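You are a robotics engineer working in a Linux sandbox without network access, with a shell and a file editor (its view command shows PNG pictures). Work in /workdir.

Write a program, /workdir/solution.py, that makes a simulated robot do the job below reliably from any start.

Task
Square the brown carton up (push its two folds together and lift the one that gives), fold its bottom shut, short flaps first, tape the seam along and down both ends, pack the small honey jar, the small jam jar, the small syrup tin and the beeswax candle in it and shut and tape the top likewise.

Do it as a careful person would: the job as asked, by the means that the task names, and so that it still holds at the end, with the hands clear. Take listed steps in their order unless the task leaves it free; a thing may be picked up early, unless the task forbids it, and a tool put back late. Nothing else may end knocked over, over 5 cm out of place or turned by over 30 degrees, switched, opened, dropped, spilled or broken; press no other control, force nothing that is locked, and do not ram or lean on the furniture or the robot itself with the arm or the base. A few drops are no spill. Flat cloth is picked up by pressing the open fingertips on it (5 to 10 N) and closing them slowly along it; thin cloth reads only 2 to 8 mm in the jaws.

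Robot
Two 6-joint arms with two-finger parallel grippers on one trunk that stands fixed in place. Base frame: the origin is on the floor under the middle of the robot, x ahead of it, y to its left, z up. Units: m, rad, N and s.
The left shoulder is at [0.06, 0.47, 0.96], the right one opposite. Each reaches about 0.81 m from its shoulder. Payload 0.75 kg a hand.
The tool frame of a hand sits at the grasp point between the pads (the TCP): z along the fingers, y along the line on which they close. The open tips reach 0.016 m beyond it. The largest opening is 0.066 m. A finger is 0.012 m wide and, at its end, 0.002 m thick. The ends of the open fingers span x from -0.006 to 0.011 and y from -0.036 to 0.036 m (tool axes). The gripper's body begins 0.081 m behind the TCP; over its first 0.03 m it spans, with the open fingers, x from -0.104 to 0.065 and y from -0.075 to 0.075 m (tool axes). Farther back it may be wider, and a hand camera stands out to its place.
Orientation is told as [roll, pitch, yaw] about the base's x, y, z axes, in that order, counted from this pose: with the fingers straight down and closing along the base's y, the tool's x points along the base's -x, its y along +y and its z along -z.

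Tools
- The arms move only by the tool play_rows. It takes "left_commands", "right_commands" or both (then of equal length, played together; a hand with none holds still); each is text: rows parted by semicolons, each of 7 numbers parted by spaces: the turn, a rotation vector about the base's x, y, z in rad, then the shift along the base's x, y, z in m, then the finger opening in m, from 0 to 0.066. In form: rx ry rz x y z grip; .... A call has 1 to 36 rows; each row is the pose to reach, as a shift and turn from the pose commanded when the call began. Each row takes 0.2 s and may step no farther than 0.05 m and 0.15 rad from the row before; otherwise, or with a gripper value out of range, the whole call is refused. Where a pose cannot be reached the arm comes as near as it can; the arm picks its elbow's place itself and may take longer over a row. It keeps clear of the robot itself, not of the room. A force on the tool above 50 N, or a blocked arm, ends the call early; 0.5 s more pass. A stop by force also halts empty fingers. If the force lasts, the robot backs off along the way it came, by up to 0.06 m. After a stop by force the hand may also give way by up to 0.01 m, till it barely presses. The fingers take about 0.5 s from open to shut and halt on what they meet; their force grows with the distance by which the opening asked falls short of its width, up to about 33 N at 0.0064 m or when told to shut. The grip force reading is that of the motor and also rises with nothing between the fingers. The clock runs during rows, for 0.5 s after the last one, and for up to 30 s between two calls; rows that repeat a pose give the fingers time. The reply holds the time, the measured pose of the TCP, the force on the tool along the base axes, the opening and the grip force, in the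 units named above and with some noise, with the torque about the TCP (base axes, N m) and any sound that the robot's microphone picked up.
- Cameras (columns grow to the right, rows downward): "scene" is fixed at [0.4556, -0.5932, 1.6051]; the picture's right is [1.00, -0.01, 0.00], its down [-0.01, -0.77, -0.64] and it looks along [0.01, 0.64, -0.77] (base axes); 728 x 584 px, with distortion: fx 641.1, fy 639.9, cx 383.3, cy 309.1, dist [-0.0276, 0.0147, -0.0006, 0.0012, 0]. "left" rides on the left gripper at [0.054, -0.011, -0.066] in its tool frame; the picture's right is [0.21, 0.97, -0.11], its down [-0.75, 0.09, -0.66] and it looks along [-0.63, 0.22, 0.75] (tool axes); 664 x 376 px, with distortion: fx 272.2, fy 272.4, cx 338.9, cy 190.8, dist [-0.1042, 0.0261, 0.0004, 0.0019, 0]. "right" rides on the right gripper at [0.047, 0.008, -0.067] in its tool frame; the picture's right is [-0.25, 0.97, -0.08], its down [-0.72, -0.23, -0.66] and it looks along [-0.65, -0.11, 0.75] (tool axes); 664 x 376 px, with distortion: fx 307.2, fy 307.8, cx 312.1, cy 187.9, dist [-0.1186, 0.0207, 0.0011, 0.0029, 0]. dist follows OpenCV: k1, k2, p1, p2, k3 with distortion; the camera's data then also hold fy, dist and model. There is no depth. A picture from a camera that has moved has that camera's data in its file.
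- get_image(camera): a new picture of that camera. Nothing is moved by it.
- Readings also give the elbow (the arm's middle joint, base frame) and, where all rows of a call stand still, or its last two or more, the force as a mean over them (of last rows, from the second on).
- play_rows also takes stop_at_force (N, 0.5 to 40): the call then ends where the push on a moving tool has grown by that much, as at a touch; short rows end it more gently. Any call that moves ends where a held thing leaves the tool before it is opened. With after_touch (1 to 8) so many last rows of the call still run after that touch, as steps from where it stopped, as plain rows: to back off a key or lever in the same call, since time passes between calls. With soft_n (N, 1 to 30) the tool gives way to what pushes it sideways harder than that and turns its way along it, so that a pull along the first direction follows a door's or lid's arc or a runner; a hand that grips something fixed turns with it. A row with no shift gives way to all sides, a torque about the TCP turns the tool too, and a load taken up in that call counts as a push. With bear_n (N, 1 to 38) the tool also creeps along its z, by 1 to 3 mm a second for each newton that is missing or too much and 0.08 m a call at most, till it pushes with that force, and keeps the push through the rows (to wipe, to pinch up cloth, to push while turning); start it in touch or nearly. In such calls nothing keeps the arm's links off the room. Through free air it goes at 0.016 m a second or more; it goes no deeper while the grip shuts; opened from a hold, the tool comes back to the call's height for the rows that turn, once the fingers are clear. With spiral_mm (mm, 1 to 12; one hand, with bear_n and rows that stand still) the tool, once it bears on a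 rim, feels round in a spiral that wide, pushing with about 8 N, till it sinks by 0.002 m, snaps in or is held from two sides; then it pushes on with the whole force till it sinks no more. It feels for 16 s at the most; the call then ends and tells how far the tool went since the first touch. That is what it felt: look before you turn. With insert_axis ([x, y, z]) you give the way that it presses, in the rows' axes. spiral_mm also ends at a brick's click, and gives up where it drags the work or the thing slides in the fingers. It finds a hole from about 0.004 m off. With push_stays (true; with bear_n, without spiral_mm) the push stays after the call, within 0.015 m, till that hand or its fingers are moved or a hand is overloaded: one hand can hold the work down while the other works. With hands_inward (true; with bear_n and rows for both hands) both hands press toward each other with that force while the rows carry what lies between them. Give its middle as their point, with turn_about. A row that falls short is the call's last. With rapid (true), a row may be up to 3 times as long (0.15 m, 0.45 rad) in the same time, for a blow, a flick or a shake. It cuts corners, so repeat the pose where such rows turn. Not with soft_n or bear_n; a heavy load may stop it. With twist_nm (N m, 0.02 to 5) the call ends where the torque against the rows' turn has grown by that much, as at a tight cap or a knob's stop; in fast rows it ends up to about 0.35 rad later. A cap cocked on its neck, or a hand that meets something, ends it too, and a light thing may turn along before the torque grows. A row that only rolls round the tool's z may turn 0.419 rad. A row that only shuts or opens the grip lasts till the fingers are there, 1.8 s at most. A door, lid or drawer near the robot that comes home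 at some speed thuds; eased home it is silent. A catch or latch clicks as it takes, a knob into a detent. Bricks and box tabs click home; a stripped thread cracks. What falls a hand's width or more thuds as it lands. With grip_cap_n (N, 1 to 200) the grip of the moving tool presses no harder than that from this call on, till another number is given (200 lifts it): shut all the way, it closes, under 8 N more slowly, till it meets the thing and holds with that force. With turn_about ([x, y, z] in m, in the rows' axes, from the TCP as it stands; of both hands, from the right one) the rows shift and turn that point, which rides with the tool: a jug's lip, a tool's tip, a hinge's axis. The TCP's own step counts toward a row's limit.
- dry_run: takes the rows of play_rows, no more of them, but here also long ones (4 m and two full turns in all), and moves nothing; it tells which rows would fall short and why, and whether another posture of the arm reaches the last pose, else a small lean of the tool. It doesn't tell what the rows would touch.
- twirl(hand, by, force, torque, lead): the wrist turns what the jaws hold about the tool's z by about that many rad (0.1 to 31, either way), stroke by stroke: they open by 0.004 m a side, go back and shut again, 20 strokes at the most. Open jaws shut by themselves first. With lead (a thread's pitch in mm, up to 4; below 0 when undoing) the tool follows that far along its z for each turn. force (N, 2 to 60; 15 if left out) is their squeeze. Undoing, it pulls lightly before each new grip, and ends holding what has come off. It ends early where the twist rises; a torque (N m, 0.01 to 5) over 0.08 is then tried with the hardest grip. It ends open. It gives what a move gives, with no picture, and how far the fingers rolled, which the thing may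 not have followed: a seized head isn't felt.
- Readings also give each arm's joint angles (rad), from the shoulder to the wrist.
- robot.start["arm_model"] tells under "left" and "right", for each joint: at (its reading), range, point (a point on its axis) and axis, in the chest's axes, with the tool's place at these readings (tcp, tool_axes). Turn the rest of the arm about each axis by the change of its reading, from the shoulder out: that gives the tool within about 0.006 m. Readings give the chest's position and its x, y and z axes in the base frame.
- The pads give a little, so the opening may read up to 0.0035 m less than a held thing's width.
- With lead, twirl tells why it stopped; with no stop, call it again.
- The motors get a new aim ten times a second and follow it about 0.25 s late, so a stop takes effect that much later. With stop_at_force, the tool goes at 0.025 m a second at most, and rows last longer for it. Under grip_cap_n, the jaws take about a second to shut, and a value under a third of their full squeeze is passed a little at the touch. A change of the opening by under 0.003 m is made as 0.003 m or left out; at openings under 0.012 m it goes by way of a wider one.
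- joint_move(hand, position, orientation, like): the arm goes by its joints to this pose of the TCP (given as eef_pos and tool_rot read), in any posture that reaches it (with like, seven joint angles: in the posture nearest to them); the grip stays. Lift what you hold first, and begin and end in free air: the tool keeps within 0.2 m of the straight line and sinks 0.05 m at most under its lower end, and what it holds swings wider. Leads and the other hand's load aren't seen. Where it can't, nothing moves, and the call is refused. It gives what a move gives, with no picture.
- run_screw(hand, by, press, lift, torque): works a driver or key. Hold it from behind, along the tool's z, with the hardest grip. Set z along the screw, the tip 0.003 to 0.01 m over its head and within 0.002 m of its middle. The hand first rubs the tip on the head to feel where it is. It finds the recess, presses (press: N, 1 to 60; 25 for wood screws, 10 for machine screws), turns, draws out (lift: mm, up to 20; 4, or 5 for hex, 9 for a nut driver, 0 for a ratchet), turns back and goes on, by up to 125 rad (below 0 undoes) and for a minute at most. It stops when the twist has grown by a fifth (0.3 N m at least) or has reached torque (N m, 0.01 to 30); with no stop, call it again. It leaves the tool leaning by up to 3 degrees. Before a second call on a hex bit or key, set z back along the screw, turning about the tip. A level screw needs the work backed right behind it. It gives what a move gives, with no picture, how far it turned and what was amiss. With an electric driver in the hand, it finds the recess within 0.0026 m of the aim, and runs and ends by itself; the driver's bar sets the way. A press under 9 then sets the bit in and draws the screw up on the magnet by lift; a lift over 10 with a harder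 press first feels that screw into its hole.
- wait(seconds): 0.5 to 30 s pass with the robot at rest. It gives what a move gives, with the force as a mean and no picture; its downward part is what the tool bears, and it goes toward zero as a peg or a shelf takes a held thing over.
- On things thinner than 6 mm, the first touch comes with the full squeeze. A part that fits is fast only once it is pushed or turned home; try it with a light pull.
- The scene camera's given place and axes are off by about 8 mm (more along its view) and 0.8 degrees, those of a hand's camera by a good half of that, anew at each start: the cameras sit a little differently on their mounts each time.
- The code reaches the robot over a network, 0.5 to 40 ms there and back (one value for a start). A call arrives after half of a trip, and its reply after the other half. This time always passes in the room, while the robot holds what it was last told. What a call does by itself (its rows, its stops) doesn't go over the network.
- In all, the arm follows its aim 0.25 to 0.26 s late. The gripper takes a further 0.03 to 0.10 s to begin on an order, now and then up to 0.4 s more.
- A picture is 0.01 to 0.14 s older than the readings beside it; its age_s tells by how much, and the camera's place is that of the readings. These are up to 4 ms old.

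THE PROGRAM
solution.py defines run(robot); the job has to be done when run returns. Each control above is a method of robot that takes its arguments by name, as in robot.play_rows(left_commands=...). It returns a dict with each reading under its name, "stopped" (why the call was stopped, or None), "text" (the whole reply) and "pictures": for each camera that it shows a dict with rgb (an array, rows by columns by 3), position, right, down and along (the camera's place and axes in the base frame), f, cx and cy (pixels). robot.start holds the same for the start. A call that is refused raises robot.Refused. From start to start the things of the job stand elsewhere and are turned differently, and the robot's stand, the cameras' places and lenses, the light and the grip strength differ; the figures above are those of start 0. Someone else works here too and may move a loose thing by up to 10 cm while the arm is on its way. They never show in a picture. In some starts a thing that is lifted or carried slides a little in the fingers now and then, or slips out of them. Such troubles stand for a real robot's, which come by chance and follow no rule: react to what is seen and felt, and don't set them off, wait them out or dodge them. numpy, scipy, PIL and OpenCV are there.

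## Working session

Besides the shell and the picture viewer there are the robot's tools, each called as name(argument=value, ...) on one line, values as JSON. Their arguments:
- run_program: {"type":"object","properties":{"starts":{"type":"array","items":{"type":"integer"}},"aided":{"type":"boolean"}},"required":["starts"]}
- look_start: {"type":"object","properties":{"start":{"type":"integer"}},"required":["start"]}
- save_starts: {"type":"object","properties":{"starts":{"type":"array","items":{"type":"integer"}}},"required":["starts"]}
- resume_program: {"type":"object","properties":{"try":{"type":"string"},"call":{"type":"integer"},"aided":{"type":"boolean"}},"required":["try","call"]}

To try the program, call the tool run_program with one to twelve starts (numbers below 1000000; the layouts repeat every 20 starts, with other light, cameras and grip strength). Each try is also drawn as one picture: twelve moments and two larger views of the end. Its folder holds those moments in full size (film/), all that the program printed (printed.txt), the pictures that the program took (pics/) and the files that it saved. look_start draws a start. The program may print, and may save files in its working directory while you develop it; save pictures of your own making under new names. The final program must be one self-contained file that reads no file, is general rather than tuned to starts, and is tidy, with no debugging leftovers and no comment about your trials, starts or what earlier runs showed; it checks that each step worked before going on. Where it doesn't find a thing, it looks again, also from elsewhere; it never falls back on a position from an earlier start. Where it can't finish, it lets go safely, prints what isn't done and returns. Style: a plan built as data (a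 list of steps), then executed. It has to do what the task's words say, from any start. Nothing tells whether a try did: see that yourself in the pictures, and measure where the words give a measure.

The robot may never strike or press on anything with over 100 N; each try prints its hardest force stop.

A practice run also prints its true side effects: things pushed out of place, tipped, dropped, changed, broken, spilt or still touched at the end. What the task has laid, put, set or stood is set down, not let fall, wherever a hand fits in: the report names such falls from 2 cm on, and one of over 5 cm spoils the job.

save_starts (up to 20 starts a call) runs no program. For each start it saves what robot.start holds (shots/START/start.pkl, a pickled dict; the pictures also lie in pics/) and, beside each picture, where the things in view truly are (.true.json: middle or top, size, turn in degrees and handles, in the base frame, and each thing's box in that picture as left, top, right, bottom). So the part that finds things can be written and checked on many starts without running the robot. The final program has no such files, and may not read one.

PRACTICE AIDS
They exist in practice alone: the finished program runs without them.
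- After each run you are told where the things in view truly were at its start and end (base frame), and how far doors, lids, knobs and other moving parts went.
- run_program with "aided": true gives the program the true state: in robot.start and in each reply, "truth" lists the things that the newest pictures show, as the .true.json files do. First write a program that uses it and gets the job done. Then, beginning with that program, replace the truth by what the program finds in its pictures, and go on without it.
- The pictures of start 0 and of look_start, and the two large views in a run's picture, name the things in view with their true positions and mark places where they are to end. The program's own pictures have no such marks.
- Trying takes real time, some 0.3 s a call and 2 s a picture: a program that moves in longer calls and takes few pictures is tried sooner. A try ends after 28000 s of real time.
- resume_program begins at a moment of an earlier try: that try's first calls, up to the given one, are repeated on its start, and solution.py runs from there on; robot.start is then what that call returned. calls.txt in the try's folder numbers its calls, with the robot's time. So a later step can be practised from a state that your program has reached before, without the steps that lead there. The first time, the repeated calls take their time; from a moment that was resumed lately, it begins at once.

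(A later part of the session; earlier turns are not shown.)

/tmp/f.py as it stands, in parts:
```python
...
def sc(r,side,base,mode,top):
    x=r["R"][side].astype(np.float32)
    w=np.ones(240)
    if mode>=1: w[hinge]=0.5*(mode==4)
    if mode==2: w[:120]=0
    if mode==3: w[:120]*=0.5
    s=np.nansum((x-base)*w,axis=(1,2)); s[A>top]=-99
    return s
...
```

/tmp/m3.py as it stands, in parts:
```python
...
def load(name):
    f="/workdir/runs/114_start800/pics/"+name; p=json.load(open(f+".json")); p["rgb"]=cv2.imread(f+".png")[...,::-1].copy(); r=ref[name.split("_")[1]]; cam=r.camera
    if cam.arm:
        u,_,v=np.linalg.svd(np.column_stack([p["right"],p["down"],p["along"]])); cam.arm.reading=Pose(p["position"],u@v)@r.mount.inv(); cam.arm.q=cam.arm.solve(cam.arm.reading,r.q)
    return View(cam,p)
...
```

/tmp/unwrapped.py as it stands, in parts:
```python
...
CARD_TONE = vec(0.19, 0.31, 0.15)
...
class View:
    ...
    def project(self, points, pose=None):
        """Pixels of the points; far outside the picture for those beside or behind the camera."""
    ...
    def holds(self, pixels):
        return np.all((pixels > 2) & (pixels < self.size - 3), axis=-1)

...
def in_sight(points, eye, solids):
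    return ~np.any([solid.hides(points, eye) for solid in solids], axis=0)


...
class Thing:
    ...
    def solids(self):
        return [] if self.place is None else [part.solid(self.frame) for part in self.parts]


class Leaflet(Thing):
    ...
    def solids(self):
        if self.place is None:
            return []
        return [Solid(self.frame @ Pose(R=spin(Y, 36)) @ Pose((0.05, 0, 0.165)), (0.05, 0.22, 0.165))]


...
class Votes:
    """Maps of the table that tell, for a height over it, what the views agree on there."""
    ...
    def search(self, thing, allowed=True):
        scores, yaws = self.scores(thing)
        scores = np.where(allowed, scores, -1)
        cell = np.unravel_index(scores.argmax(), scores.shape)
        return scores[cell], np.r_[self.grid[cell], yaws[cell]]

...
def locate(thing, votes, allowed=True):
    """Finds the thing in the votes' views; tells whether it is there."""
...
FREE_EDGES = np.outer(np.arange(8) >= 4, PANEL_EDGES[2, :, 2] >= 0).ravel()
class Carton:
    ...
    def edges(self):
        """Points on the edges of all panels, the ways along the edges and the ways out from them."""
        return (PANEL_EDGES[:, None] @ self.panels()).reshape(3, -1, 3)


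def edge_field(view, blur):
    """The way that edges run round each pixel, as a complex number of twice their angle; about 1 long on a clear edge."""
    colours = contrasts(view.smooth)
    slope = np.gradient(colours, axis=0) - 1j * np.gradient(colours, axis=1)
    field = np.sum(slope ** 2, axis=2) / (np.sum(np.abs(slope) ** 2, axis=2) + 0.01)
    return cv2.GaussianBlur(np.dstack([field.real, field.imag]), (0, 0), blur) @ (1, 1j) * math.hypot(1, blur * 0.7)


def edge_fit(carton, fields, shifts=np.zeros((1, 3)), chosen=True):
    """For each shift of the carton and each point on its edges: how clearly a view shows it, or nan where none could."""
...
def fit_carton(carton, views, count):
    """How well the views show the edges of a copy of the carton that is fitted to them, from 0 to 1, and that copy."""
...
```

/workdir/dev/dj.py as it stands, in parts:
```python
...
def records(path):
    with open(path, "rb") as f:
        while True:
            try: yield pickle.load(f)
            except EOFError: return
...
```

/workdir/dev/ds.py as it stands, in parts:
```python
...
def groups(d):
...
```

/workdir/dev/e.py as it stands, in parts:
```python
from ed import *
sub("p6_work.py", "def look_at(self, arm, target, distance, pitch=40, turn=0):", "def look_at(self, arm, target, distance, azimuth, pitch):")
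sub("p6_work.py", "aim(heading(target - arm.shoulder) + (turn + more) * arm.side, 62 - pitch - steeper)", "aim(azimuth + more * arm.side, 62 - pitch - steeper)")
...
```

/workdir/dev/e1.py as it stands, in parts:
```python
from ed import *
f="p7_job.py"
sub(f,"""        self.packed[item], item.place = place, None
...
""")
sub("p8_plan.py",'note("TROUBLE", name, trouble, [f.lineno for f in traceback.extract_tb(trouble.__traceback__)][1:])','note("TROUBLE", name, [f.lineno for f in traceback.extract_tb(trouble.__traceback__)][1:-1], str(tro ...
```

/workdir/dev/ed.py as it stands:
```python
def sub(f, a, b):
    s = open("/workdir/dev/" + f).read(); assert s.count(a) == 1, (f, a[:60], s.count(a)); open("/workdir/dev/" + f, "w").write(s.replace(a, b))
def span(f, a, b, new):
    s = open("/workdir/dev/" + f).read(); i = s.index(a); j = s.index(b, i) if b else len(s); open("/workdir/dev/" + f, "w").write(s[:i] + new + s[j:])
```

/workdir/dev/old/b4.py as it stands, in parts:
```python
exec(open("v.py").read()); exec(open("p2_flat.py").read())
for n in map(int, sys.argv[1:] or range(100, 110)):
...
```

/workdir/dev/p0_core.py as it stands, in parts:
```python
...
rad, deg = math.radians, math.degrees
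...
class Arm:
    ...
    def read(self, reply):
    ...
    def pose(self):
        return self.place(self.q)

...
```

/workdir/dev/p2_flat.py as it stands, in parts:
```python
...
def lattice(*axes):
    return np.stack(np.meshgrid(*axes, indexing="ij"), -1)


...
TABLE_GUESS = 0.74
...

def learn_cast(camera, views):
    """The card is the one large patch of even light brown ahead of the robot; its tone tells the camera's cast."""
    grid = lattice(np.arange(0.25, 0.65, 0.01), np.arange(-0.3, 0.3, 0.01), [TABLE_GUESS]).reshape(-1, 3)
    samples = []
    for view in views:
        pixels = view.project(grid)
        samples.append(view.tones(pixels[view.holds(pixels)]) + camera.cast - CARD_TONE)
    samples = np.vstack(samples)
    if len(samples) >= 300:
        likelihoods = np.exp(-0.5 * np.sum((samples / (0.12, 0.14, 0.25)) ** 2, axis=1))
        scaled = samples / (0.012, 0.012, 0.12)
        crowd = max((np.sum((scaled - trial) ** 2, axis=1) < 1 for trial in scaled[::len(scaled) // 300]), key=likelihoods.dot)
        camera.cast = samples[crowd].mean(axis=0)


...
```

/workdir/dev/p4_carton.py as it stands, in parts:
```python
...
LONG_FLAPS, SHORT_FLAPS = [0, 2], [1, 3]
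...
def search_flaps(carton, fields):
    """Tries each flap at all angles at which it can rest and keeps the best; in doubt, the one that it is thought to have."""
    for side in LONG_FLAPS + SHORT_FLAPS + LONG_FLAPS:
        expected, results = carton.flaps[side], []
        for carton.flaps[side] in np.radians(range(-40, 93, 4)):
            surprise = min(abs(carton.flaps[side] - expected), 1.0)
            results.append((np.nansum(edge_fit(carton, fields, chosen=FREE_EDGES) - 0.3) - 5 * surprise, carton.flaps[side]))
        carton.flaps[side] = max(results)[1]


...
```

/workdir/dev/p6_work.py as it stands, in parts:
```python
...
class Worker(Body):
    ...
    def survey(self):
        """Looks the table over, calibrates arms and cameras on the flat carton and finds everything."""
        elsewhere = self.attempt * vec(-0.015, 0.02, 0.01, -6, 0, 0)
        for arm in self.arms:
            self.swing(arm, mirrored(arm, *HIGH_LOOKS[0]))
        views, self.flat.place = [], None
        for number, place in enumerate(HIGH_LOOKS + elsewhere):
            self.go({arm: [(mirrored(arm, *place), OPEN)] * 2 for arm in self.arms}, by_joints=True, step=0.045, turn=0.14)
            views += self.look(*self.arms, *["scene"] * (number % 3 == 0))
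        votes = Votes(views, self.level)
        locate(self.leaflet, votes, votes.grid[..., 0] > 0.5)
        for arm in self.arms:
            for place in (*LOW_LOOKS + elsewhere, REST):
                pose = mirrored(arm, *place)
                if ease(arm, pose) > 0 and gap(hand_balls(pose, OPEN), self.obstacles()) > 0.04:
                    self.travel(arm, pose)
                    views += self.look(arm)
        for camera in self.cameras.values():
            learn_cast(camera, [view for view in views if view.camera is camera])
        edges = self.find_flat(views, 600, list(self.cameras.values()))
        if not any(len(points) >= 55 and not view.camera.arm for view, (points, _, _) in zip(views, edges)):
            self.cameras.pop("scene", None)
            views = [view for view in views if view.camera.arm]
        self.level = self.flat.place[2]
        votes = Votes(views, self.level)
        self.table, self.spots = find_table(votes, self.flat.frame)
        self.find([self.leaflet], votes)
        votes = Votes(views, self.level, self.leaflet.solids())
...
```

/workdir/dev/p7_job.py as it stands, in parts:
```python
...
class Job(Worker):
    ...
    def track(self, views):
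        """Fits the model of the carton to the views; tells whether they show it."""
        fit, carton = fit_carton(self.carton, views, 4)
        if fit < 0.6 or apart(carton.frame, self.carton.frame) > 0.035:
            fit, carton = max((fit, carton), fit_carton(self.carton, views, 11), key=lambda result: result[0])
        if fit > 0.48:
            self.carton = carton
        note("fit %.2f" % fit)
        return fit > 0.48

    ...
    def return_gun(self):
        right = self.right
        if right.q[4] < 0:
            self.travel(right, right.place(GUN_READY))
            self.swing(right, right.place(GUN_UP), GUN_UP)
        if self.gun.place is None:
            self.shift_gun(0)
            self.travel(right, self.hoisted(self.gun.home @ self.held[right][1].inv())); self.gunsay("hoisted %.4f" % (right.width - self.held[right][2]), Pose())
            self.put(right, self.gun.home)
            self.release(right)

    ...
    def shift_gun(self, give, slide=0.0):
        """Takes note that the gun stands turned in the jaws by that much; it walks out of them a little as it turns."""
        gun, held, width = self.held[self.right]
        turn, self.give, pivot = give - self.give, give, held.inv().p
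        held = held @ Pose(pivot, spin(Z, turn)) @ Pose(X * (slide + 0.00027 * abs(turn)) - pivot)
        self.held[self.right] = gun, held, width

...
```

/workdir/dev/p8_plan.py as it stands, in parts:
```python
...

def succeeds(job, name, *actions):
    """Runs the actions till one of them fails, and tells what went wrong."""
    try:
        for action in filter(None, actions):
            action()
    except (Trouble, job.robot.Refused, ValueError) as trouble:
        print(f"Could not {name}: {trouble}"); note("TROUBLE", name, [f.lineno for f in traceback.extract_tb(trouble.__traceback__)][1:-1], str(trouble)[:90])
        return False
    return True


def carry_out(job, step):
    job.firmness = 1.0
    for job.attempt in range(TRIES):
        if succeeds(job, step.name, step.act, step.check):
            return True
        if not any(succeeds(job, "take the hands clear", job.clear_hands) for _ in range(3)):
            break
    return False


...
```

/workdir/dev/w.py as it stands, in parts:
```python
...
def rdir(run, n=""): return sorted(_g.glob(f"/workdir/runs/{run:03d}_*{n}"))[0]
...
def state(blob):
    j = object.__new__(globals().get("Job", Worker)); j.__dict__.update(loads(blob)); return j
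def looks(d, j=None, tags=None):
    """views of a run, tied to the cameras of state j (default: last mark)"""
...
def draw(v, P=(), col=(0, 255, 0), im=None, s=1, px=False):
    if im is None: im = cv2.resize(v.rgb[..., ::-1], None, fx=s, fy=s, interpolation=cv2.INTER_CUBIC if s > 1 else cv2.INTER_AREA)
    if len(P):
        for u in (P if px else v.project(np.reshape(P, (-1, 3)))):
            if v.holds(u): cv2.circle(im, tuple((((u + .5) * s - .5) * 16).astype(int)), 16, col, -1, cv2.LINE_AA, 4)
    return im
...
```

View /workdir/my/a.png

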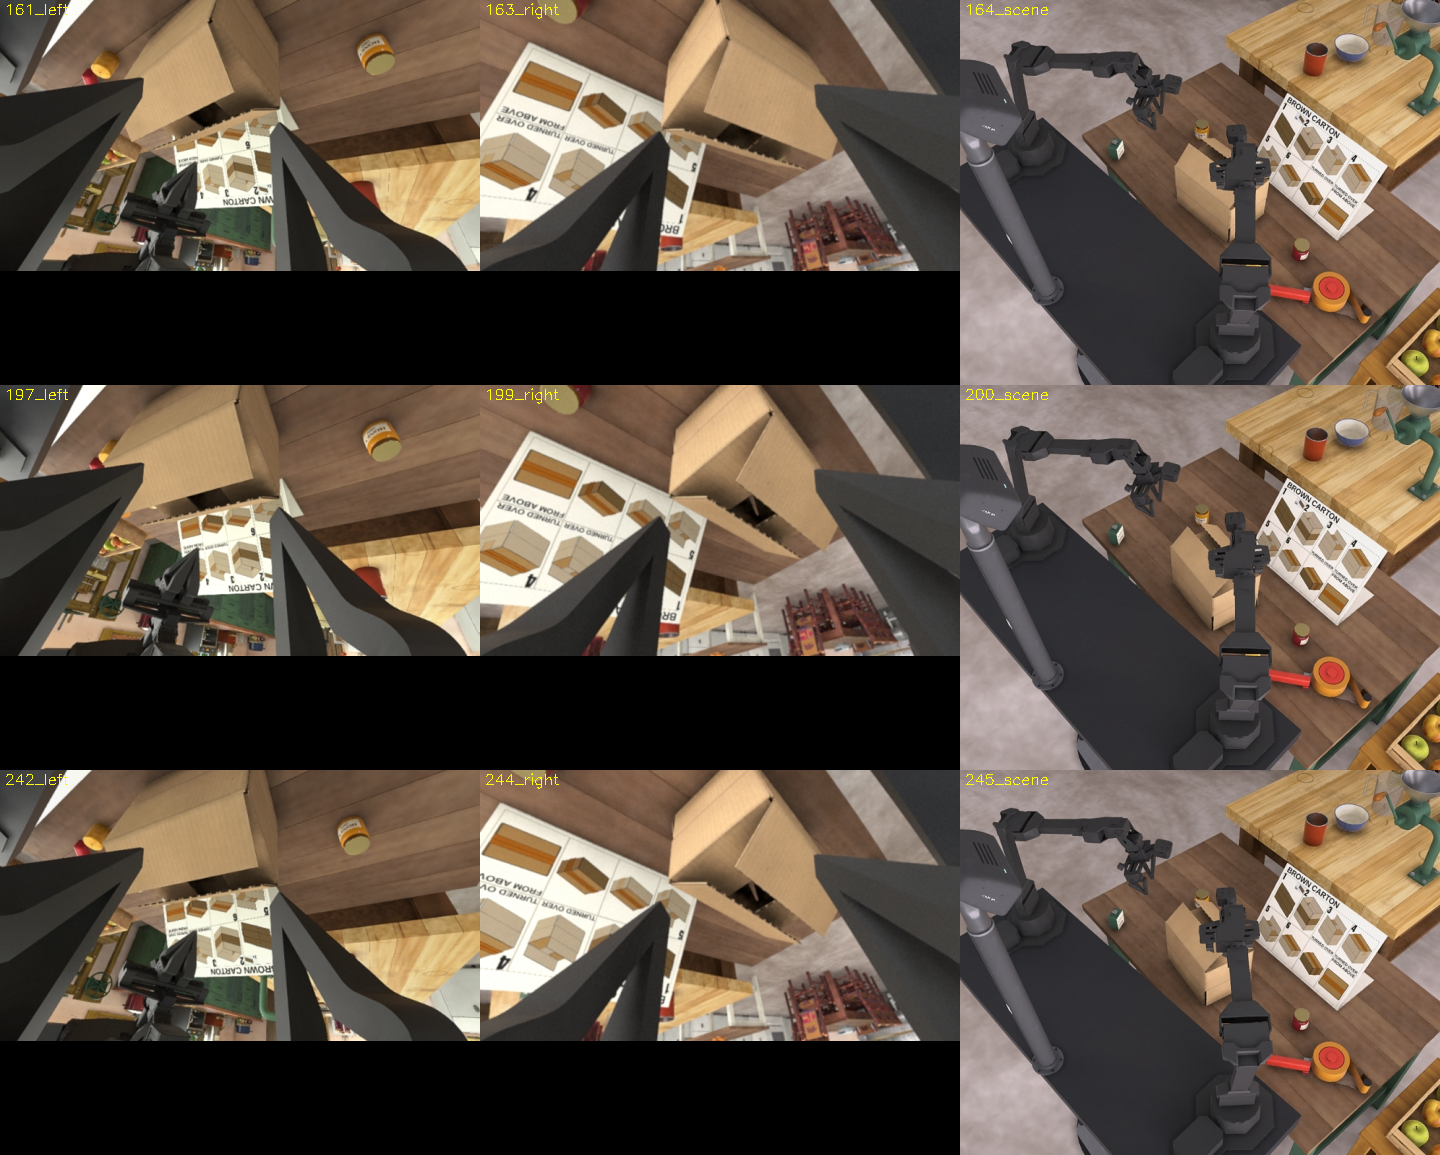

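View /workdir/my/b.png

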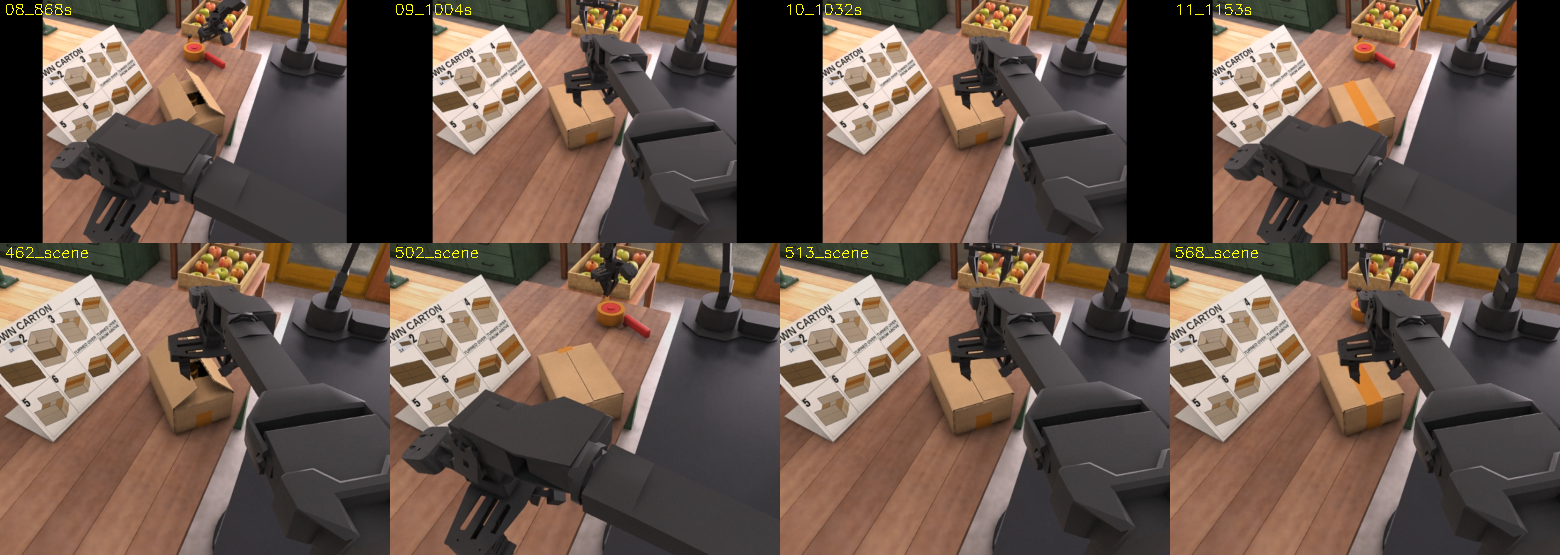

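```bash
cd /workdir/dev; cat > /tmp/ed2.py <<'EOF'
from ed import *
sub("p7_job.py","        if self.gun.place is None:\n            self.shift_gun(0)","        if right in self.held and self.held[right][0] is self.gun:\n            self.shift_gun(0)")
sub("p2_flat.py",'''def learn_cast(camera, views):
    """The card is the one large patch of even light brown ahead of the robot; its tone tells the camera's cast."""
    grid = lattice(np.arange(0.25, 0.65, 0.01), np.arange(-0.3, 0.3, 0.01), [TABLE_GUESS]).reshape(-1, 3)
    samples = []
    for view in views:
        pixels = view.project(grid)
        samples.append(view.tones(pixels[view.holds(pixels)]) + camera.cast - CARD_TONE)
    samples = np.vstack(samples)
    if len(samples) >= 300:
        likelihoods = np.exp(-0.5 * np.sum((samples / (0.12, 0.14, 0.25)) ** 2, axis=1))
        scaled = samples / (0.012, 0.012, 0.12)
        crowd = max((np.sum((scaled - trial) ** 2, axis=1) < 1 for trial in scaled[::len(scaled) // 300]), key=likelihoods.dot)
        camera.cast = samples[crowd].mean(axis=0)
''','''def learn_casts(views):
    """The card is the one large patch of even light brown ahead of the robot; its tone tells each camera's cast."""
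    grid = lattice(np.arange(0.25, 0.65, 0.01), np.arange(-0.3, 0.3, 0.01), [TABLE_GUESS]).reshape(-1, 3)
    seen = collections.defaultdict(list)
    for view in views:
        pixels = view.project(grid)
        seen[view.camera].append(view.tones(pixels[view.holds(pixels)]))
    for camera, tones in seen.items():
        samples = np.vstack(tones) + camera.cast - CARD_TONE
        if len(samples) >= 300:
            likelihoods = np.exp(-0.5 * np.sum((samples / (0.12, 0.14, 0.25)) ** 2, axis=1))
            scaled = samples / (0.012, 0.012, 0.12)
            crowd = max((np.sum((scaled - trial) ** 2, axis=1) < 1 for trial in scaled[::len(scaled) // 300]), key=likelihoods.dot)
            camera.cast = samples[crowd].mean(axis=0)
''')
sub("p6_work.py","""        for camera in self.cameras.values():
            learn_cast(camera, [view for view in views if view.camera is camera])
""","        learn_casts(views)\n")
sub("p6_work.py","""        votes = Votes(views, self.level)
        locate(self.leaflet""","""        learn_casts(views)
        votes = Votes(views, self.level)
        locate(self.leaflet""")
sub("p8_plan.py","except (Trouble, job.robot.Refused, ValueError) as trouble:","except Exception as trouble:")
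sub("p8_plan.py","def succeeds(job, name, *actions):\n    \"\"\"Runs the actions till one of them fails, and tells what went wrong.\"\"\"","def succeeds(name, *actions):\n    \"\"\"Runs the actions till one of them fails, for whatever reason, and tells what went wrong.\"\"\"")
sub("p8_plan.py","succeeds(job, step.name","succeeds(step.name")
sub("p8_plan.py",'succeeds(job, "take','succeeds("take')
EOF
PYTHONPATH=. python3 /tmp/ed2.py; grep -n "succeeds\|learn_cast" *.py | grep -v "^p[0-9]_"; cat /tmp/f.py; ls -la /tmp/fl.pkl; cat fl.py | head -40; ./mkd fold_long
```

```text
x.py:16:        if not succeeds(j, "topple", topple): break
import pickle,numpy as np
R=pickle.load(open("/tmp/fl.pkl","rb")); A=np.arange(-40,131,4)
idx=np.arange(240).reshape(8,30)
hinge=np.zeros(240,bool); hinge[idx[:4,:10]]=True; hinge[idx[4:,10:20]]=True
def sc(r,side,base,mode,top):
    x=r["R"][side].astype(np.float32)
    w=np.ones(240)
    if mode>=1: w[hinge]=0.5*(mode==4)
    if mode==2: w[:120]=0
    if mode==3: w[:120]*=0.5
    s=np.nansum((x-base)*w,axis=(1,2)); s[A>top]=-99
    return s
for mode,base,top in ((0,.3,92),(0,.27,92),(4,.3,92),(4,.26,92),(2,.3,92)):
    M=[];W=[]
    for r in R:
        for side in range(4):
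            s=sc(r,side,base,mode,top); t=r["after"][side]
            m=s[abs(A-t)<=9].max()-s[abs(A-t)>24].max(); M.append(m); W.append((round(float(m),1),r["d"][-3:],r["tag"][:6],r["cams"],side,int(t),int(A[np.where(abs(A-t)>24,s,-99).argmax()])))
    M=np.array(M); print(mode,base,top,[int((M<k).sum()) for k in (-4,-3,-2,-1,0,1,2)],len(M)); 
    print("   ",sorted(W)[1:6])
print(np.max([r["after"] for r in R],axis=0),np.min([r["after"] for r in R],axis=0), np.percentile([r["fit"] for r in R],[0,1,5,50]))
-rw-r--r-- 1 agent agent 90602348 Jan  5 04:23 /tmp/fl.pkl
exec(open("/workdir/dev/w.py").read())
note=lambda *a: None
from multiprocessing import Pool
def raw(carton, fields):
    (points, along, _), solids, out = carton.edges(), carton.solids(), []
    for view, field in fields.items():
        pose = view.pose
        seen = in_sight(points, pose.p, solids)
        run = (view.project(points + along * 0.01, pose) - view.project(points, pose)) @ (1, 1j)
        pixels = view.project(points, pose)
        columns, rows = np.moveaxis(np.clip(pixels + 0.5, 0, view.size - 1).astype(int), -1, 0)
        fit = (field[rows, columns] * np.exp(-2j * np.angle(run))).real
        out.append(np.where(seen & view.holds(pixels) & view.shows(pixels), fit.clip(0, 1), np.nan))
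    return np.float16(out)
def one(d):
    res=[]
    try: j,V=looks(d)
    except Exception as e: return res
    groups=[]; cur=[]
    for i,v in enumerate(V):
        if v.then.carton is None or v.then.held or v.then.carton.taped: cur=[]; continue
        if cur and v.n-cur[-1].n>3: cur=[]
        cur.append(v)
        nxt=V[i+1] if i+1<len(V) else None
        if v.camera.name=="scene" or not nxt or nxt.n-v.n>3 or (nxt.camera.name!="scene" and nxt.camera.name<=v.camera.name):
            c=cur[0].then.carton
            if cur[0].camera.arm and 0.3<norm(cur[0].pose.p-c.frame.p)<0.46 and norm(cur[0].project(c.frame.p)-cur[0].size/2)<110: groups.append(cur)
            cur=[]
    for g in groups:
        c0=g[0].then.carton; fit,c=fit_carton(c0,g,4)
        if fit<0.48: continue
        fields={v:edge_field(v,2) for v in g}; R=[]
        if "860" in d and c.flaps[0]>2: c.flaps[0]=rad(-11)
        for side in range(4):
            keep=c.flaps[side]; r=[]
            for c.flaps[side] in np.radians(range(-40,131,4)): r.append(raw(c,fields))
            c.flaps[side]=keep; R.append(r)
        res.append(dict(d=d.split("/")[-1],n=g[0].n,tag=g[0].tag,cams="".join(v.camera.name[0] for v in g),before=np.degrees(c0.flaps),after=np.degrees(c.flaps),R=np.array(R),fit=fit))
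    return res
ds=sorted(_g.glob("/workdir/runs/123_*")+_g.glob("/workdir/runs/114_*")+_g.glob("/workdir/runs/118_*"))
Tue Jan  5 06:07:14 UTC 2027
```

run_program(starts=[902,914])

```text
start 902: the program ran to its end; ended at 436 s after 216 calls; force stops 0; side effects: none; picture: runs/127_start902/film.png
truly, at the start (base frame, m): small honey jar middle [0.534, 0.169, 0.765], turned -66.0 degrees; brown carton inside top [0.365, 0.038, 0.819], turned -103.0 degrees; small jam jar middle [0.449, -0.395, 0.762], turned 15.0 degrees; small syrup tin middle [0.36, 0.229, 0.766], turned 24.0 degrees; beeswax candle middle [0.287, -0.338, 0.759], turned -17.0 degrees; brown carton back wall middle [0.37, -0.137, 0.742], turned to 178.0 degrees (shut 90.0, open 0.0); brown carton back top flap middle [0.461, -0.159, 0.742], turned to 0.0 degrees (shut 90.0, open 0.0); brown carton right top flap middle [0.449, -0.192, 0.735], turned to -0.0 degrees (shut 90.0, open 0.0); brown carton back bottom flap middle [0.279, -0.116, 0.742], turned to 0.0 degrees (shut 90.0, open 0.0); brown carton right bottom flap middle [0.274, -0.151, 0.735], turned to -0.0 degrees (shut 90.0, open 0.0); brown carton front top flap middle [0.5, 0.007, 0.732], turned to 0.0 degrees (shut 90.0, open 0.0); brown carton left bottom flap middle [0.329, 0.083, 0.739], turned to 0.0 degrees (shut 90.0, open 0.0); brown carton left wall middle [0.417, 0.062, 0.739], turned to 2.0 degrees (shut 90.0, open 0.0); brown carton front bottom flap middle [0.317, 0.05, 0.732], turned to 0.0 degrees (shut 90.0, open 0.0); brown carton left top flap middle [0.504, 0.042, 0.739], turned to 0.0 degrees (shut 90.0, open 0.0); carton leaflet middle [0.69, -0.249, 0.863], turned -95.0 degrees
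truly, at the end (base frame, m): brown carton middle [0.314, -0.016, 0.867], turned -103.0 degrees; small honey jar middle [0.594, 0.197, 0.765], turned -66.0 degrees; small jam jar middle [0.449, -0.395, 0.762], turned 15.0 degrees; small syrup tin middle [0.308, 0.348, 0.766], turned 24.0 degrees; beeswax candle middle [0.287, -0.338, 0.759], turned -17.0 degrees; brown carton front bottom flap middle [0.346, -0.023, 0.945], turned to 50.6 degrees (shut 90.0, open 0.0); brown carton right bottom flap middle [0.381, -0.114, 0.915], turned to 88.6 degrees (shut 90.0, open 0.0); brown carton left bottom flap middle [0.414, 0.039, 0.915], turned to 88.5 degrees (shut 90.0, open 0.0); brown carton right wall middle [0.371, -0.156, 0.867], turned to 88.4 degrees (shut 90.0, open 0.0); brown carton left wall middle [0.425, 0.081, 0.867], turned to 88.4 degrees (shut 90.0, open 0.0); brown carton back bottom flap middle [0.449, -0.051, 0.943], turned to 52.8 degrees (shut 90.0, open 0.0); brown carton back wall middle [0.482, -0.059, 0.867], turned to 91.6 degrees (shut 90.0, open 0.0); brown carton right top flap middle [0.37, -0.156, 0.777], turned to 0.1 degrees (shut 90.0, open 0.0); brown carton left top flap middle [0.425, 0.081, 0.777], turned to 0.1 degrees (shut 90.0, open 0.0); brown carton front top flap middle [0.313, -0.016, 0.773], turned to 0.3 degrees (shut 90.0, open 0.0); brown carton back top flap middle [0.488, -0.06, 0.773], turned to -8.4 degrees (shut 90.0, open 0.0)
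truly, parts that move: brown carton back wall turns from 90 (shut) to 0 (open) degrees: 178 at the start, 84.6 to 178 on the way, 91.6 at the end; brown carton back top flap turns from 90 (shut) to 0 (open) degrees: 0 at the start, -17.8 to 1.8 on the way, -8.4 at the end; brown carton right top flap turns from 90 (shut) to 0 (open) degrees: -0 at the start, -0 to 0.2 on the way, 0.1 at the end; brown carton back bottom flap turns from 90 (shut) to 0 (open) degrees: 0 at the start, -2 to 90.3 on the way, 52.8 at the end; brown carton right bottom flap turns from 90 (shut) to 0 (open) degrees: -0 at the start, -0 to 99.9 on the way, 88.6 at the end; brown carton front top flap turns from 90 (shut) to 0 (open) degrees: 0 at the start, -0.1 to 4 on the way, 0.3 at the end; brown carton left bottom flap turns from 90 (shut) to 0 (open) degrees: 0 at the start, 0 to 148.7 on the way, 88.5 at the end; brown carton left wall turns from 90 (shut) to 0 (open) degrees: 2 at the start, 2 to 95.4 on the way, 88.4 at the end
Could not fold the bottom's other flaps: the right flap stands at -20 degrees
Could not fold the bottom's other flaps: the right flap stands at -27 degrees
reached fold_long

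start 914: the program ran to its end; ended at 250 s after 130 calls; force stops 0; side effects: none; picture: runs/127_start914/film.png
truly, at the start (base frame, m): brown carton middle [0.427, 0.095, 0.736], turned -103.0 degrees; small honey jar middle [0.278, 0.257, 0.768], turned 31.0 degrees; brown carton inside top [0.383, 0.105, 0.823], turned -103.0 degrees; small jam jar middle [0.535, -0.313, 0.765], turned -167.0 degrees; small syrup tin middle [0.387, 0.31, 0.77], turned -9.0 degrees; beeswax candle middle [0.296, -0.29, 0.763], turned 106.0 degrees; brown carton left bottom flap middle [0.347, 0.15, 0.743], turned to 0.0 degrees (shut 90.0, open 0.0); brown carton left wall middle [0.435, 0.129, 0.743], turned to 2.0 degrees (shut 90.0, open 0.0); brown carton front bottom flap middle [0.335, 0.117, 0.736], turned to 0.0 degrees (shut 90.0, open 0.0); brown carton left top flap middle [0.522, 0.109, 0.743], turned to 0.0 degrees (shut 90.0, open 0.0); brown carton back bottom flap middle [0.297, -0.049, 0.746], turned to 0.0 degrees (shut 90.0, open 0.0); brown carton back wall middle [0.388, -0.07, 0.746], turned to 178.0 degrees (shut 90.0, open 0.0); brown carton front top flap middle [0.518, 0.074, 0.736], turned to 0.0 degrees (shut 90.0, open 0.0); brown carton back top flap middle [0.479, -0.092, 0.746], turned to 0.0 degrees (shut 90.0, open 0.0); carton leaflet middle [0.717, 0.044, 0.867], turned -87.0 degrees
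truly, at the end (base frame, m): brown carton middle [0.322, -0.029, 0.871], turned -90.0 degrees; small honey jar middle [0.278, 0.257, 0.768], turned 31.0 degrees; small jam jar middle [0.535, -0.313, 0.765], turned -167.0 degrees; small syrup tin middle [0.324, 0.38, 0.77], turned -10.0 degrees; beeswax candle middle [0.296, -0.29, 0.763], turned 106.0 degrees; brown carton front bottom flap middle [0.353, -0.029, 0.951], turned to 46.2 degrees (shut 90.0, open 0.0); brown carton left bottom flap middle [0.407, 0.047, 0.918], turned to 88.7 degrees (shut 90.0, open 0.0); brown carton right bottom flap middle [0.41, -0.111, 0.918], turned to 88.9 degrees (shut 90.0, open 0.0); brown carton left wall middle [0.409, 0.09, 0.871], turned to 87.9 degrees (shut 90.0, open 0.0); brown carton right wall middle [0.409, -0.154, 0.871], turned to 87.9 degrees (shut 90.0, open 0.0); brown carton back bottom flap middle [0.461, -0.035, 0.947], turned to 52.8 degrees (shut 90.0, open 0.0); brown carton left top flap middle [0.409, 0.09, 0.781], turned to 0.0 degrees (shut 90.0, open 0.0); brown carton right top flap middle [0.408, -0.154, 0.781], turned to -0.0 degrees (shut 90.0, open 0.0); brown carton back wall middle [0.495, -0.035, 0.871], turned to 92.1 degrees (shut 90.0, open 0.0); brown carton front top flap middle [0.322, -0.029, 0.777], turned to 0.9 degrees (shut 90.0, open 0.0); brown carton back top flap middle [0.495, -0.035, 0.777], turned to -0.1 degrees (shut 90.0, open 0.0)
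truly, parts that move: brown carton left bottom flap turns from 90 (shut) to 0 (open) degrees: 0 at the start, 0 to 147.8 on the way, 88.7 at the end; brown carton left wall turns from 90 (shut) to 0 (open) degrees: 2 at the start, 2 to 95.4 on the way, 87.9 at the end; brown carton front bottom flap turns from 90 (shut) to 0 (open) degrees: 0 at the start, -0.4 to 90.3 on the way, 46.2 at the end; brown carton left top flap turns from 90 (shut) to 0 (open) degrees: 0 at the start, 0 to 0 on the way, 0 at the end; brown carton back bottom flap turns from 90 (shut) to 0 (open) degrees: 0 at the start, -2.2 to 90.3 on the way, 52.8 at the end; brown carton back wall turns from 90 (shut) to 0 (open) degrees: 178 at the start, 84.6 to 178 on the way, 92.1 at the end; brown carton front top flap turns from 90 (shut) to 0 (open) degrees: 0 at the start, -0.2 to 2.2 on the way, 0.9 at the end; brown carton back top flap turns from 90 (shut) to 0 (open) degrees: 0 at the start, -2.3 to 2.2 on the way, -0.1 at the end
reached fold_long
```

```bash
cd /workdir/dev; grep -E "fit|track|TROUBLE|flat" ../runs/127_start902/notes.txt | tail -18; grep -E "flat|again" ../runs/127_start914/notes.txt; cat > /tmp/g.py <<'EOF'
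exec(open("/workdir/dev/w.py").read())
note=lambda *a: None
j,V=looks(rdir(127,"902"),tags=["across"])
G=[V[i:i+3] for i in range(0,len(V),3)]
ims=[]
for g in G:
    c0=g[0].then.carton
    if deg(c0.flaps[3])<80 or deg(c0.flaps[0])<45: continue
    fit,c=fit_carton(c0,g,4); fields={v:edge_field(v,2) for v in g}
    print(g[0].n,"fit %.2f"%fit,np.degrees(c.flaps))
    keep=c.flaps[3]
    for v in g:
        r=[]
        for a in (-28,-24,-20,-12,-4,0,8,20,40,60,80,88):
            c.flaps[3]=rad(a); e=edge_fit(c,{v:fields[v]},chosen=FREE_EDGES); r.append("%d:%.1f/%d"%(a,np.nansum(e-0.3),np.isfinite(e).sum()))
        print("  ",v.camera.name,*r)
    if not ims:
      for a in (keep,rad(88)):
        c.flaps[3]=a
        for v in g[:2]:
            P=c.edges()[0]; ims.append(draw(v,P[FREE_EDGES&in_sight(P,v.pose.p,c.solids())]))
cv2.imwrite("/workdir/my/a.png",np.vstack([np.hstack(ims[:2]),np.hstack(ims[2:])]))
EOF
python3 /tmp/g.py
```

```text
fit 0.70
track moved5 (-1,5,0) yaw-0 sh-16/-15 fl(2,0,0,1)/(0,0,0,0)
fit 0.68
track moved5 (0,5,0) yaw0 sh-2/0 fl(0,84,-1,-1)/(2,84,0,1)
fit 0.68
track moved12 (-11,-4,0) yaw0 sh-1/-2 fl(53,84,44,-20)/(50,87,50,87)
TROUBLE fold the bottom's other flaps [] the right flap stands at -20 degrees
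fit 0.70
track moved0 (0,0,0) yaw-0 sh-1/-1 fl(53,86,44,-20)/(53,84,44,-20)
fit 0.72
track moved49 (-24,7,0) yaw-12 sh-1/-1 fl(53,86,48,-27)/(50,87,50,87)
TROUBLE fold the bottom's other flaps [] the right flap stands at -27 degrees
fit 0.79
track moved0 (0,0,0) yaw0 sh-1/-1 fl(53,86,48,-27)/(53,86,48,-27)
fit 0.78
track moved12 (7,-7,0) yaw-1 sh-1/-1 fl(53,86,48,-20)/(53,86,48,-27)
fit 0.82
track moved50 (-24,9,0) yaw-12 sh-1/-1 fl(53,91,51,86)/(50,87,50,87)
flat 0.42 1670 0.17
again 2 True syrup tin 0.78
138 fit 0.68 [ 53.004  84.473  43.855 -19.975]
   left -28:21.7/58 -24:21.3/59 -20:21.6/59 -12:22.5/59 -4:23.1/59 0:21.7/58 8:19.4/57 20:20.7/54 40:18.6/57 60:20.3/58 80:23.1/54 88:24.6/50
   right -28:21.1/54 -24:22.9/53 -20:30.3/52 -12:21.1/47 -4:16.2/44 0:15.8/46 8:18.5/54 20:19.7/58 40:19.1/60 60:19.6/59 80:22.4/54 88:24.7/44
   scene -28:12.8/69 -24:14.9/69 -20:16.7/68 -12:14.9/64 -4:14.4/60 0:13.8/61 8:11.6/67 20:8.3/68 40:7.3/69 60:8.9/65 80:10.7/62 88:11.6/53
171 fit 0.72 [ 52.84   86.204  47.975 -27.272]
   left -28:24.5/52 -24:24.0/52 -20:22.9/52 -12:23.3/53 -4:21.7/53 0:20.7/53 8:19.9/53 20:20.9/51 40:19.8/53 60:20.5/53 80:24.1/55 88:24.3/45
   right -28:28.7/62 -24:21.6/61 -20:18.6/55 -12:14.9/50 -4:12.6/49 0:14.5/50 8:20.0/60 20:17.8/60 40:17.7/61 60:21.9/59 80:23.4/55 88:25.4/47
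   scene -28:17.4/68 -24:15.6/67 -20:15.8/65 -12:13.2/60 -4:10.6/59 0:10.5/61 8:11.1/66 20:9.1/67 40:10.2/68 60:10.8/66 80:13.2/61 88:13.2/53
213 fit 0.82 [52.621 90.909 50.61  86.342]
   left -28:20.4/50 -24:20.0/50 -20:20.3/50 -12:20.3/51 -4:20.5/51 0:21.1/52 8:22.4/51 20:21.9/50 40:16.9/52 60:21.6/55 80:21.0/54 88:22.6/44
   right -28:32.0/61 -24:27.3/57 -20:21.8/52 -12:15.5/48 -4:14.6/47 0:16.4/50 8:22.5/59 20:19.3/59 40:20.6/60 60:23.6/58 80:26.2/55 88:27.6/46
   scene -28:13.3/36 -24:13.1/35 -20:12.1/33 -12:9.9/28 -4:8.7/26 0:8.7/26 8:11.1/29 20:11.1/29 40:11.2/30 60:11.4/30 80:13.6/29 88:12.6/24
```

View /workdir/my/a.png

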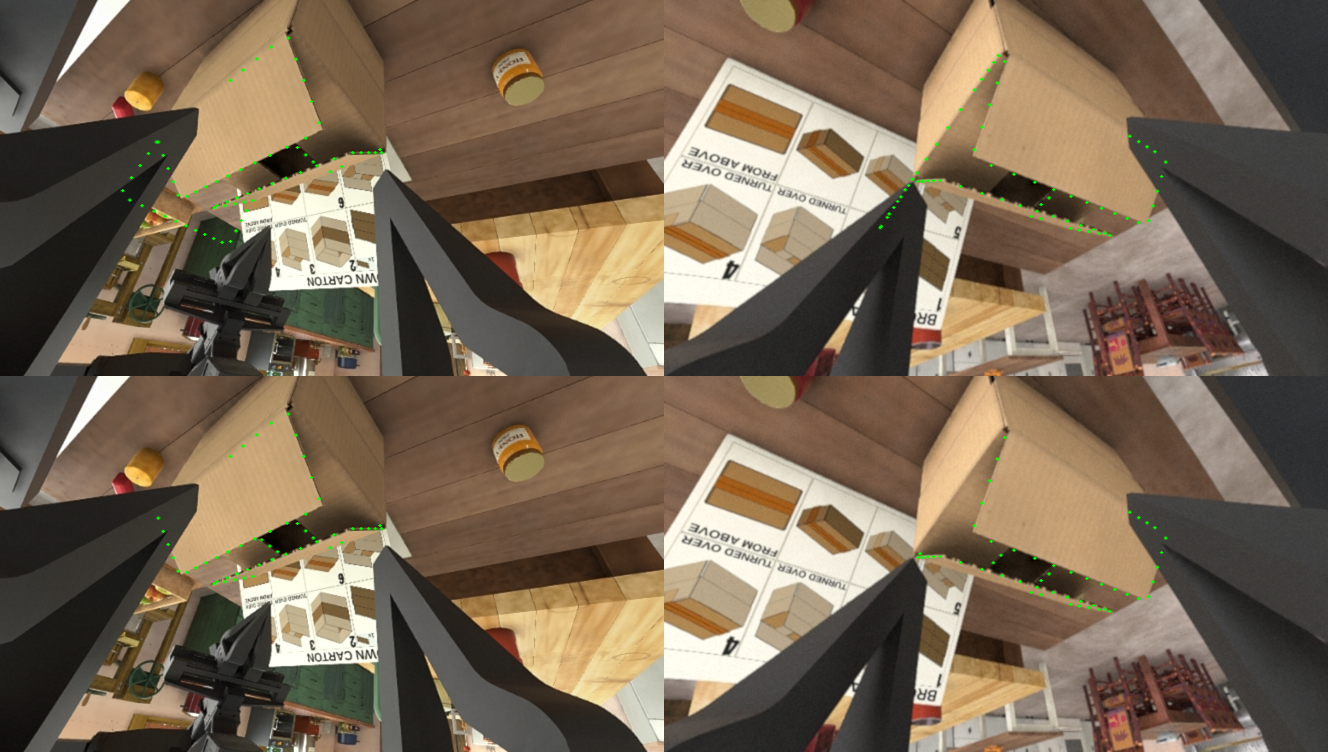

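```bash
cd /workdir/dev; cat > /tmp/ed3.py <<'EOF'
from ed import *
sub("p4_carton.py","np.radians(range(-40, 93, 4))","np.radians(range(-40 if side in LONG_FLAPS else -4, 93, 4))")
EOF
PYTHONPATH=. python3 /tmp/ed3.py; python3 /tmp/g.py | grep fit; cat > /tmp/f2.py <<'EOF'
exec(open("/tmp/f.py").read().split("for mode,base,top")[0])
for low in (-40,-4):
    W=[]
    for r in R:
        for side in range(4):
            s=sc(r,side,.3,2,92); t=r["after"][side]
            if side%2: s[A<low]=-99
            s=s-5*np.minimum(abs(np.radians(A-r["before"][side])),1)
            m=s[abs(A-t)<=9].max()-s[abs(A-t)>24].max(); W.append((round(float(m),1),r["d"][-3:],r["tag"][:6],r["cams"],side,int(t),int(A[np.where(abs(A-t)>24,s,-99).argmax()])))
    print(low,len(W),sorted(W)[:7])
print(np.min([r["after"] for r in R],axis=0))
EOF
python3 /tmp/f2.py; cat mkf; cat p0_core.py | sed -n 1,312p | grep -v "^\s*$" | sed -n 150,290p
```

```text
138 fit 0.69 [53.016 84.536 43.832 88.103]
171 fit 0.75 [52.879 86.25  47.921 87.717]
213 fit 0.82 [52.621 90.909 50.61  86.342]
-40 1544 [(-184.4, '829', 'across', 'lrs', 1, 128, 84), (1.5, '860', 'pack:d', 'lrs', 0, -11, 92), (2.0, '860', 'pack:d', 'lrs', 0, -11, 92), (2.1, '815', 'parked', 'lrs', 2, 0, 40), (2.3, '860', 'pack:d', 'lrs', 0, -11, 92), (2.6, '860', 'pack:d', 'lrs', 0, -11, 92), (2.8, '822', 'fold_l', 'lrs', 3, 88, -24)]
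-4 1544 [(-184.4, '829', 'across', 'lrs', 1, 128, 84), (1.5, '860', 'pack:d', 'lrs', 0, -11, 92), (2.0, '860', 'pack:d', 'lrs', 0, -11, 92), (2.1, '815', 'parked', 'lrs', 2, 0, 40), (2.3, '860', 'pack:d', 'lrs', 0, -11, 92), (2.6, '860', 'pack:d', 'lrs', 0, -11, 92), (3.1, '827', 'pack:d', 'ls', 0, -11, -36)]
[-19.01417929  -2.99394159 -13.70685835  -4.72145316]
#!/usr/bin/env python3
"""the final build: the parts without the notes, wrapped; mkf [target]"""
import ast, glob, re, sys, textwrap
W = 120
s = "".join(open(f).read() for f in sorted(glob.glob("/workdir/dev/p[0-9]_*.py")))
D = r"(?:self\.(?:say|mark|peek|gunsay)|note|note_\w+)\("
s = re.sub(r"(?m)^ *(?:else: )?" + D + r".*\n", "", s)
s = re.sub(r"(?m); " + D + r".*$", "", s)
def scan(line, stack):
    """break candidates (index, open columns) and the brackets left open"""
    stack, out, q = list(stack), [], None
    for i, c in enumerate(line):
        if q: q = None if c == q else q
        elif c in "\"'": q = c
        elif c in "([{": stack.append(i)
        elif c in ")]}": stack.pop()
        elif c == " " and stack and line[:i].strip(): out.append((i, list(stack)))
    return out, stack
def kind(line, i):
    rest = line[i + 1:]
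    for k, words in ((0, ("for ",)), (0.3, ("if ", "and ", "or ")), (0.6, ("+ ", "& ", "| ", "else "))):
        if rest.startswith(words): return k
    if line[i - 1] == "," and not re.search(r"(for|lambda) [\w, ()*]*$", line[:i].rsplit(" in ", 1)[-1]): return 0.4
out, stack, todo, doc = [], [], s.split("\n"), False
while todo:
    line = todo.pop(0); ind = " " * (len(line) - len(line.lstrip())); t = line.strip()
    if t.count('"""') == 1: doc = not doc
    if t.startswith("#"): out += textwrap.wrap(t[2:], W, initial_indent=ind + "# ", subsequent_indent=ind + "# "); continue
    if doc or '"""' in t:
        if len(line) > W and t.count('"""') == 2: out += textwrap.wrap(t[:-3], W - 8, initial_indent=ind, subsequent_indent=ind) + [ind + '"""']
        else: out += textwrap.wrap(t, W if len(line) <= W else W - 8, initial_indent=ind, subsequent_indent=ind) or [""]
        continue
    if len(line) > W:
        c = [(len(st) * 1.0 + kind(line, i) + 1.5 * (st[-1] + len(line) - i > W) + abs(i - (st[-1] + len(line) - i)) / 400, i, st[-1] + 1)
             for i, st in scan(line, stack)[0] if i <= W and kind(line, i) is not None and i - st[-1] > 10]
        if c:
            _, i, col = min(c); todo.insert(0, " " * col + line[i + 1:]); line = line[:i]
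    stack = scan(line, stack)[1]; out.append(line)
t = "\n".join(out)
def shape(x): return re.sub(r"(\\n| )+", "", ast.dump(ast.parse(x)))
assert shape(s) == shape(t)
open(sys.argv[1] if len(sys.argv) > 1 else "/workdir/solution.py", "w").write(t); open("/tmp/unwrapped.py", "w").write(s)
print(t.count("\n"), "lines; longest", sorted(map(len, out))[-5:])
    """The point as a pair of pose and opening; what it leaves out stays as it was."""
    return point if isinstance(point, tuple) else (point, opening) if isinstance(point, Pose) else (pose, point)
class Body:
    """Both arms, moved through lists of waypoints: poses, openings, or (pose, opening) pairs."""
    heard = ""
    # The share of their force that the hard pushes are given; each stop by force lowers it.
    firmness = 1.0
    def __init__(self, robot):
        self.robot = robot
        self.left, self.right = (Arm(name, robot.start) for name in HANDS)
        self.arms = (self.left, self.right)
        self.reply = robot.start
    def go(self, paths, step=0.03, turn=0.12, by_joints=False):
        """Plays the paths in step with each other."""
        rows = {arm: [] for arm in paths}
        now = {arm: (arm.goal, arm.q_sent, arm.grip) for arm in paths}
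        for i in range(max(map(len, paths.values()))):
            ends = {arm: waypoint(path[min(i, len(path) - 1)], now[arm][0], now[arm][2]) for arm, path in paths.items()}
            count = max(math.ceil(max(norm(end.p - now[arm][0].p) / step,
                                      norm(logr(end.R @ now[arm][0].R.T)) / turn, 1) - 1e-3)
                        for arm, (end, _) in ends.items())
            for _ in range(8):
                legs = {arm: self.leg(arm, *now[arm][:2], ends[arm][0], count, by_joints) for arm in paths}
                haste = max(self.haste(arm, [now[arm][1]] + leg) for arm, leg in legs.items())
                if haste <= 1:
                    break
                count = math.ceil(count * min(haste, 1.6))
            else:
                raise Trouble("a path passes a posture that the wrist cannot follow")
            for arm, leg in legs.items():
                rows[arm] += [(q, ends[arm][1]) for q in leg]
                now[arm] = (ends[arm][0], leg[-1], ends[arm][1])
        self.play(rows)
    @staticmethod
    def leg(arm, start, q, end, count, by_joints):
        leg = []
        last = arm.joints(end, q) if by_joints else None
        for i in range(1, count + 1):
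            if by_joints:
                leg.append(q + (last - q) * i / count)
            else:
                leg.append(arm.joints(start.blend(end, i / count), leg[-1] if leg else q))
            if (np.any(leg[-1] < np.minimum(JOINT_LOW, q - 1e-3)) or np.any(leg[-1] > np.maximum(JOINT_HIGH, q + 1e-3))
                    or abs(leg[-1][4]) < min(LEAST_BEND, abs(q[4]) - 1e-3)):
                raise Trouble(f"the {arm.name} arm does not reach {end.p.round(3)} (joints {leg[-1].round(2)})")
        return leg
    @staticmethod
    def haste(arm, leg):
        """The largest step of a leg, as a share of what one row may take."""
        poses = [arm.chain(q) for q in leg]
        return max([np.abs(np.diff(leg, axis=0) / (2 * JOINT_PACE)).max()]
                   + [max(norm(b.p - a.p) / 0.047, norm(logr(b.R @ a.R.T)) / 0.143) for a, b in zip(poses, poses[1:])])
    def play(self, rows):
        arms = list(rows)
        table = [[(arm.sent, arm.grip) for arm in arms]]
        for row in zip(*rows.values()):
            last, new = table[-1], [(arm.command(q), grip) for arm, (q, grip) in zip(arms, row)]
            parts = max(math.ceil(max(norm(b.p - a.p) / 0.049, norm(logr(b.R @ a.R.T)) / 0.147, 1))
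                        for (a, _), (b, _) in zip(last, new))
            table += [[(a.blend(b, (i + 1) / parts), grip) for (a, _), (b, grip) in zip(last, new)] for i in range(parts)]
        for first in range(1, len(table), 36):
            commands = {}
            for arm, path in zip(arms, zip(*table[first:first + 36])):
                commands[arm.name + "_commands"] = "; ".join(
                    " ".join(f"{n:.5f}" for n in (*logr(pose.R @ arm.sent.R.T), *(pose.p - arm.sent.p), grip))
                    for pose, grip in path)
                arm.sent, arm.grip = path[-1]
            self.take(self.robot.play_rows(**commands))
    def swing(self, arm, pose, near=RELAXED):
        """Goes by the joints, also into another posture of the wrist."""
        q = arm.joints(pose, near)
        arm.sent, arm.adrift = arm.command(q), False
        like = np.insert(q * vec(-arm.side, 1, 1, -arm.side, 1, -arm.side), 2, 0)
        self.take(self.robot.joint_move(hand=arm.name, position=arm.sent.p.tolist(), like=like.tolist(),
                                        orientation=Rotation.from_matrix(arm.sent.R @ DOWN).as_euler("xyz").tolist()))
    def take(self, reply):
        self.reply = reply
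        self.heard += "".join(line for line in reply["text"].splitlines() if line.startswith("heard"))
        for arm in self.arms:
            arm.read(reply)
        if reply["stopped"]:
            self.firmness *= 0.87 if "force" in reply["stopped"] else 1
            for arm in self.arms:
                arm.hold_here()
            raise Trouble(f"the move was {reply['stopped']}")
    def settle(self, targets, tolerance=0.002, tries=3):
        """Trims the commands till the soft arms truly stand at their targets."""
        for _ in range(tries):
            paths = {}
            for arm, target in targets.items():
                shift, turn = target.p - arm.pose.p, logr(target.R @ arm.pose.R.T)
                if norm(shift) > 0.04:
                    raise Trouble(f"the {arm.name} hand is held up")
                if norm(shift) > tolerance or norm(turn) > 12 * tolerance:
                    paths[arm] = [Pose(arm.goal.p + 0.9 * shift, rotv(0.8 * turn) @ arm.goal.R)]
            if not paths:
                return
            self.go(paths)
```

```bash
cd /workdir/dev; cat > /tmp/h.py <<'EOF'
exec(open("/workdir/dev/w.py").read())
import re
seen,_=pickle.load(open("/tmp/casts.pkl","rb")); seen[914]=rdir(127,"914"); seen[902]=rdir(127,"902")
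R=[];AG={};FIT=[]
for s,d in seen.items():
    if not _o.path.exists(d+"/marks.pkl"): continue
    try: j=state(next(records(d+"/marks.pkl"))["state"])
    except Exception as e: continue
    t=open(d+"/notes.txt").read(); m=re.search(r"(?m)^flat (\S+) (\S+) (\S+)",t)
    R.append([s,*map(float,m.groups()),*[x.score for x in (*j.items,j.gun,j.leaflet)],"scene" in j.cameras,len(j.spots),*j.table.half[:2]*2])
    for m in re.finditer(r"(?m)^again 2 True (\w\w)[a-z ]*(\d\.\d+)",t): AG.setdefault(m[1],[]).append((float(m[2]),s))
    FIT+=[(float(m[1]),s) for m in re.finditer(r"(?m)^fit (\S+)",t)]
R=np.array(R); print(len(R))
for n,k in zip("score count median honey jam tin candle gun leaflet scene spots depth width".split(),range(1,14)):
    o=np.argsort(R[:,k]); print(n,[(int(R[i,0]),round(float(R[i,k]),2)) for i in o[:4]],"med %.2f"%np.median(R[:,k]),[(int(R[i,0]),round(float(R[i,k]),2)) for i in o[-2:]])
for k,v in AG.items(): print(k,len(v),sorted(v)[:5])
print(len(FIT),sorted(FIT)[:16])
EOF
python3 /tmp/h.py
```

```text
Traceback (most recent call last):
  File "/tmp/h.py", line 10, in <module>
    R.append([s,*map(float,m.groups()),*[x.score for x in (*j.items,j.gun,j.leaflet)],"scene" in j.cameras,len(j.spots),*j.table.half[:2]*2])
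                           ^^^^^^^^
AttributeError: 'NoneType' object has no attribute 'groups'
```

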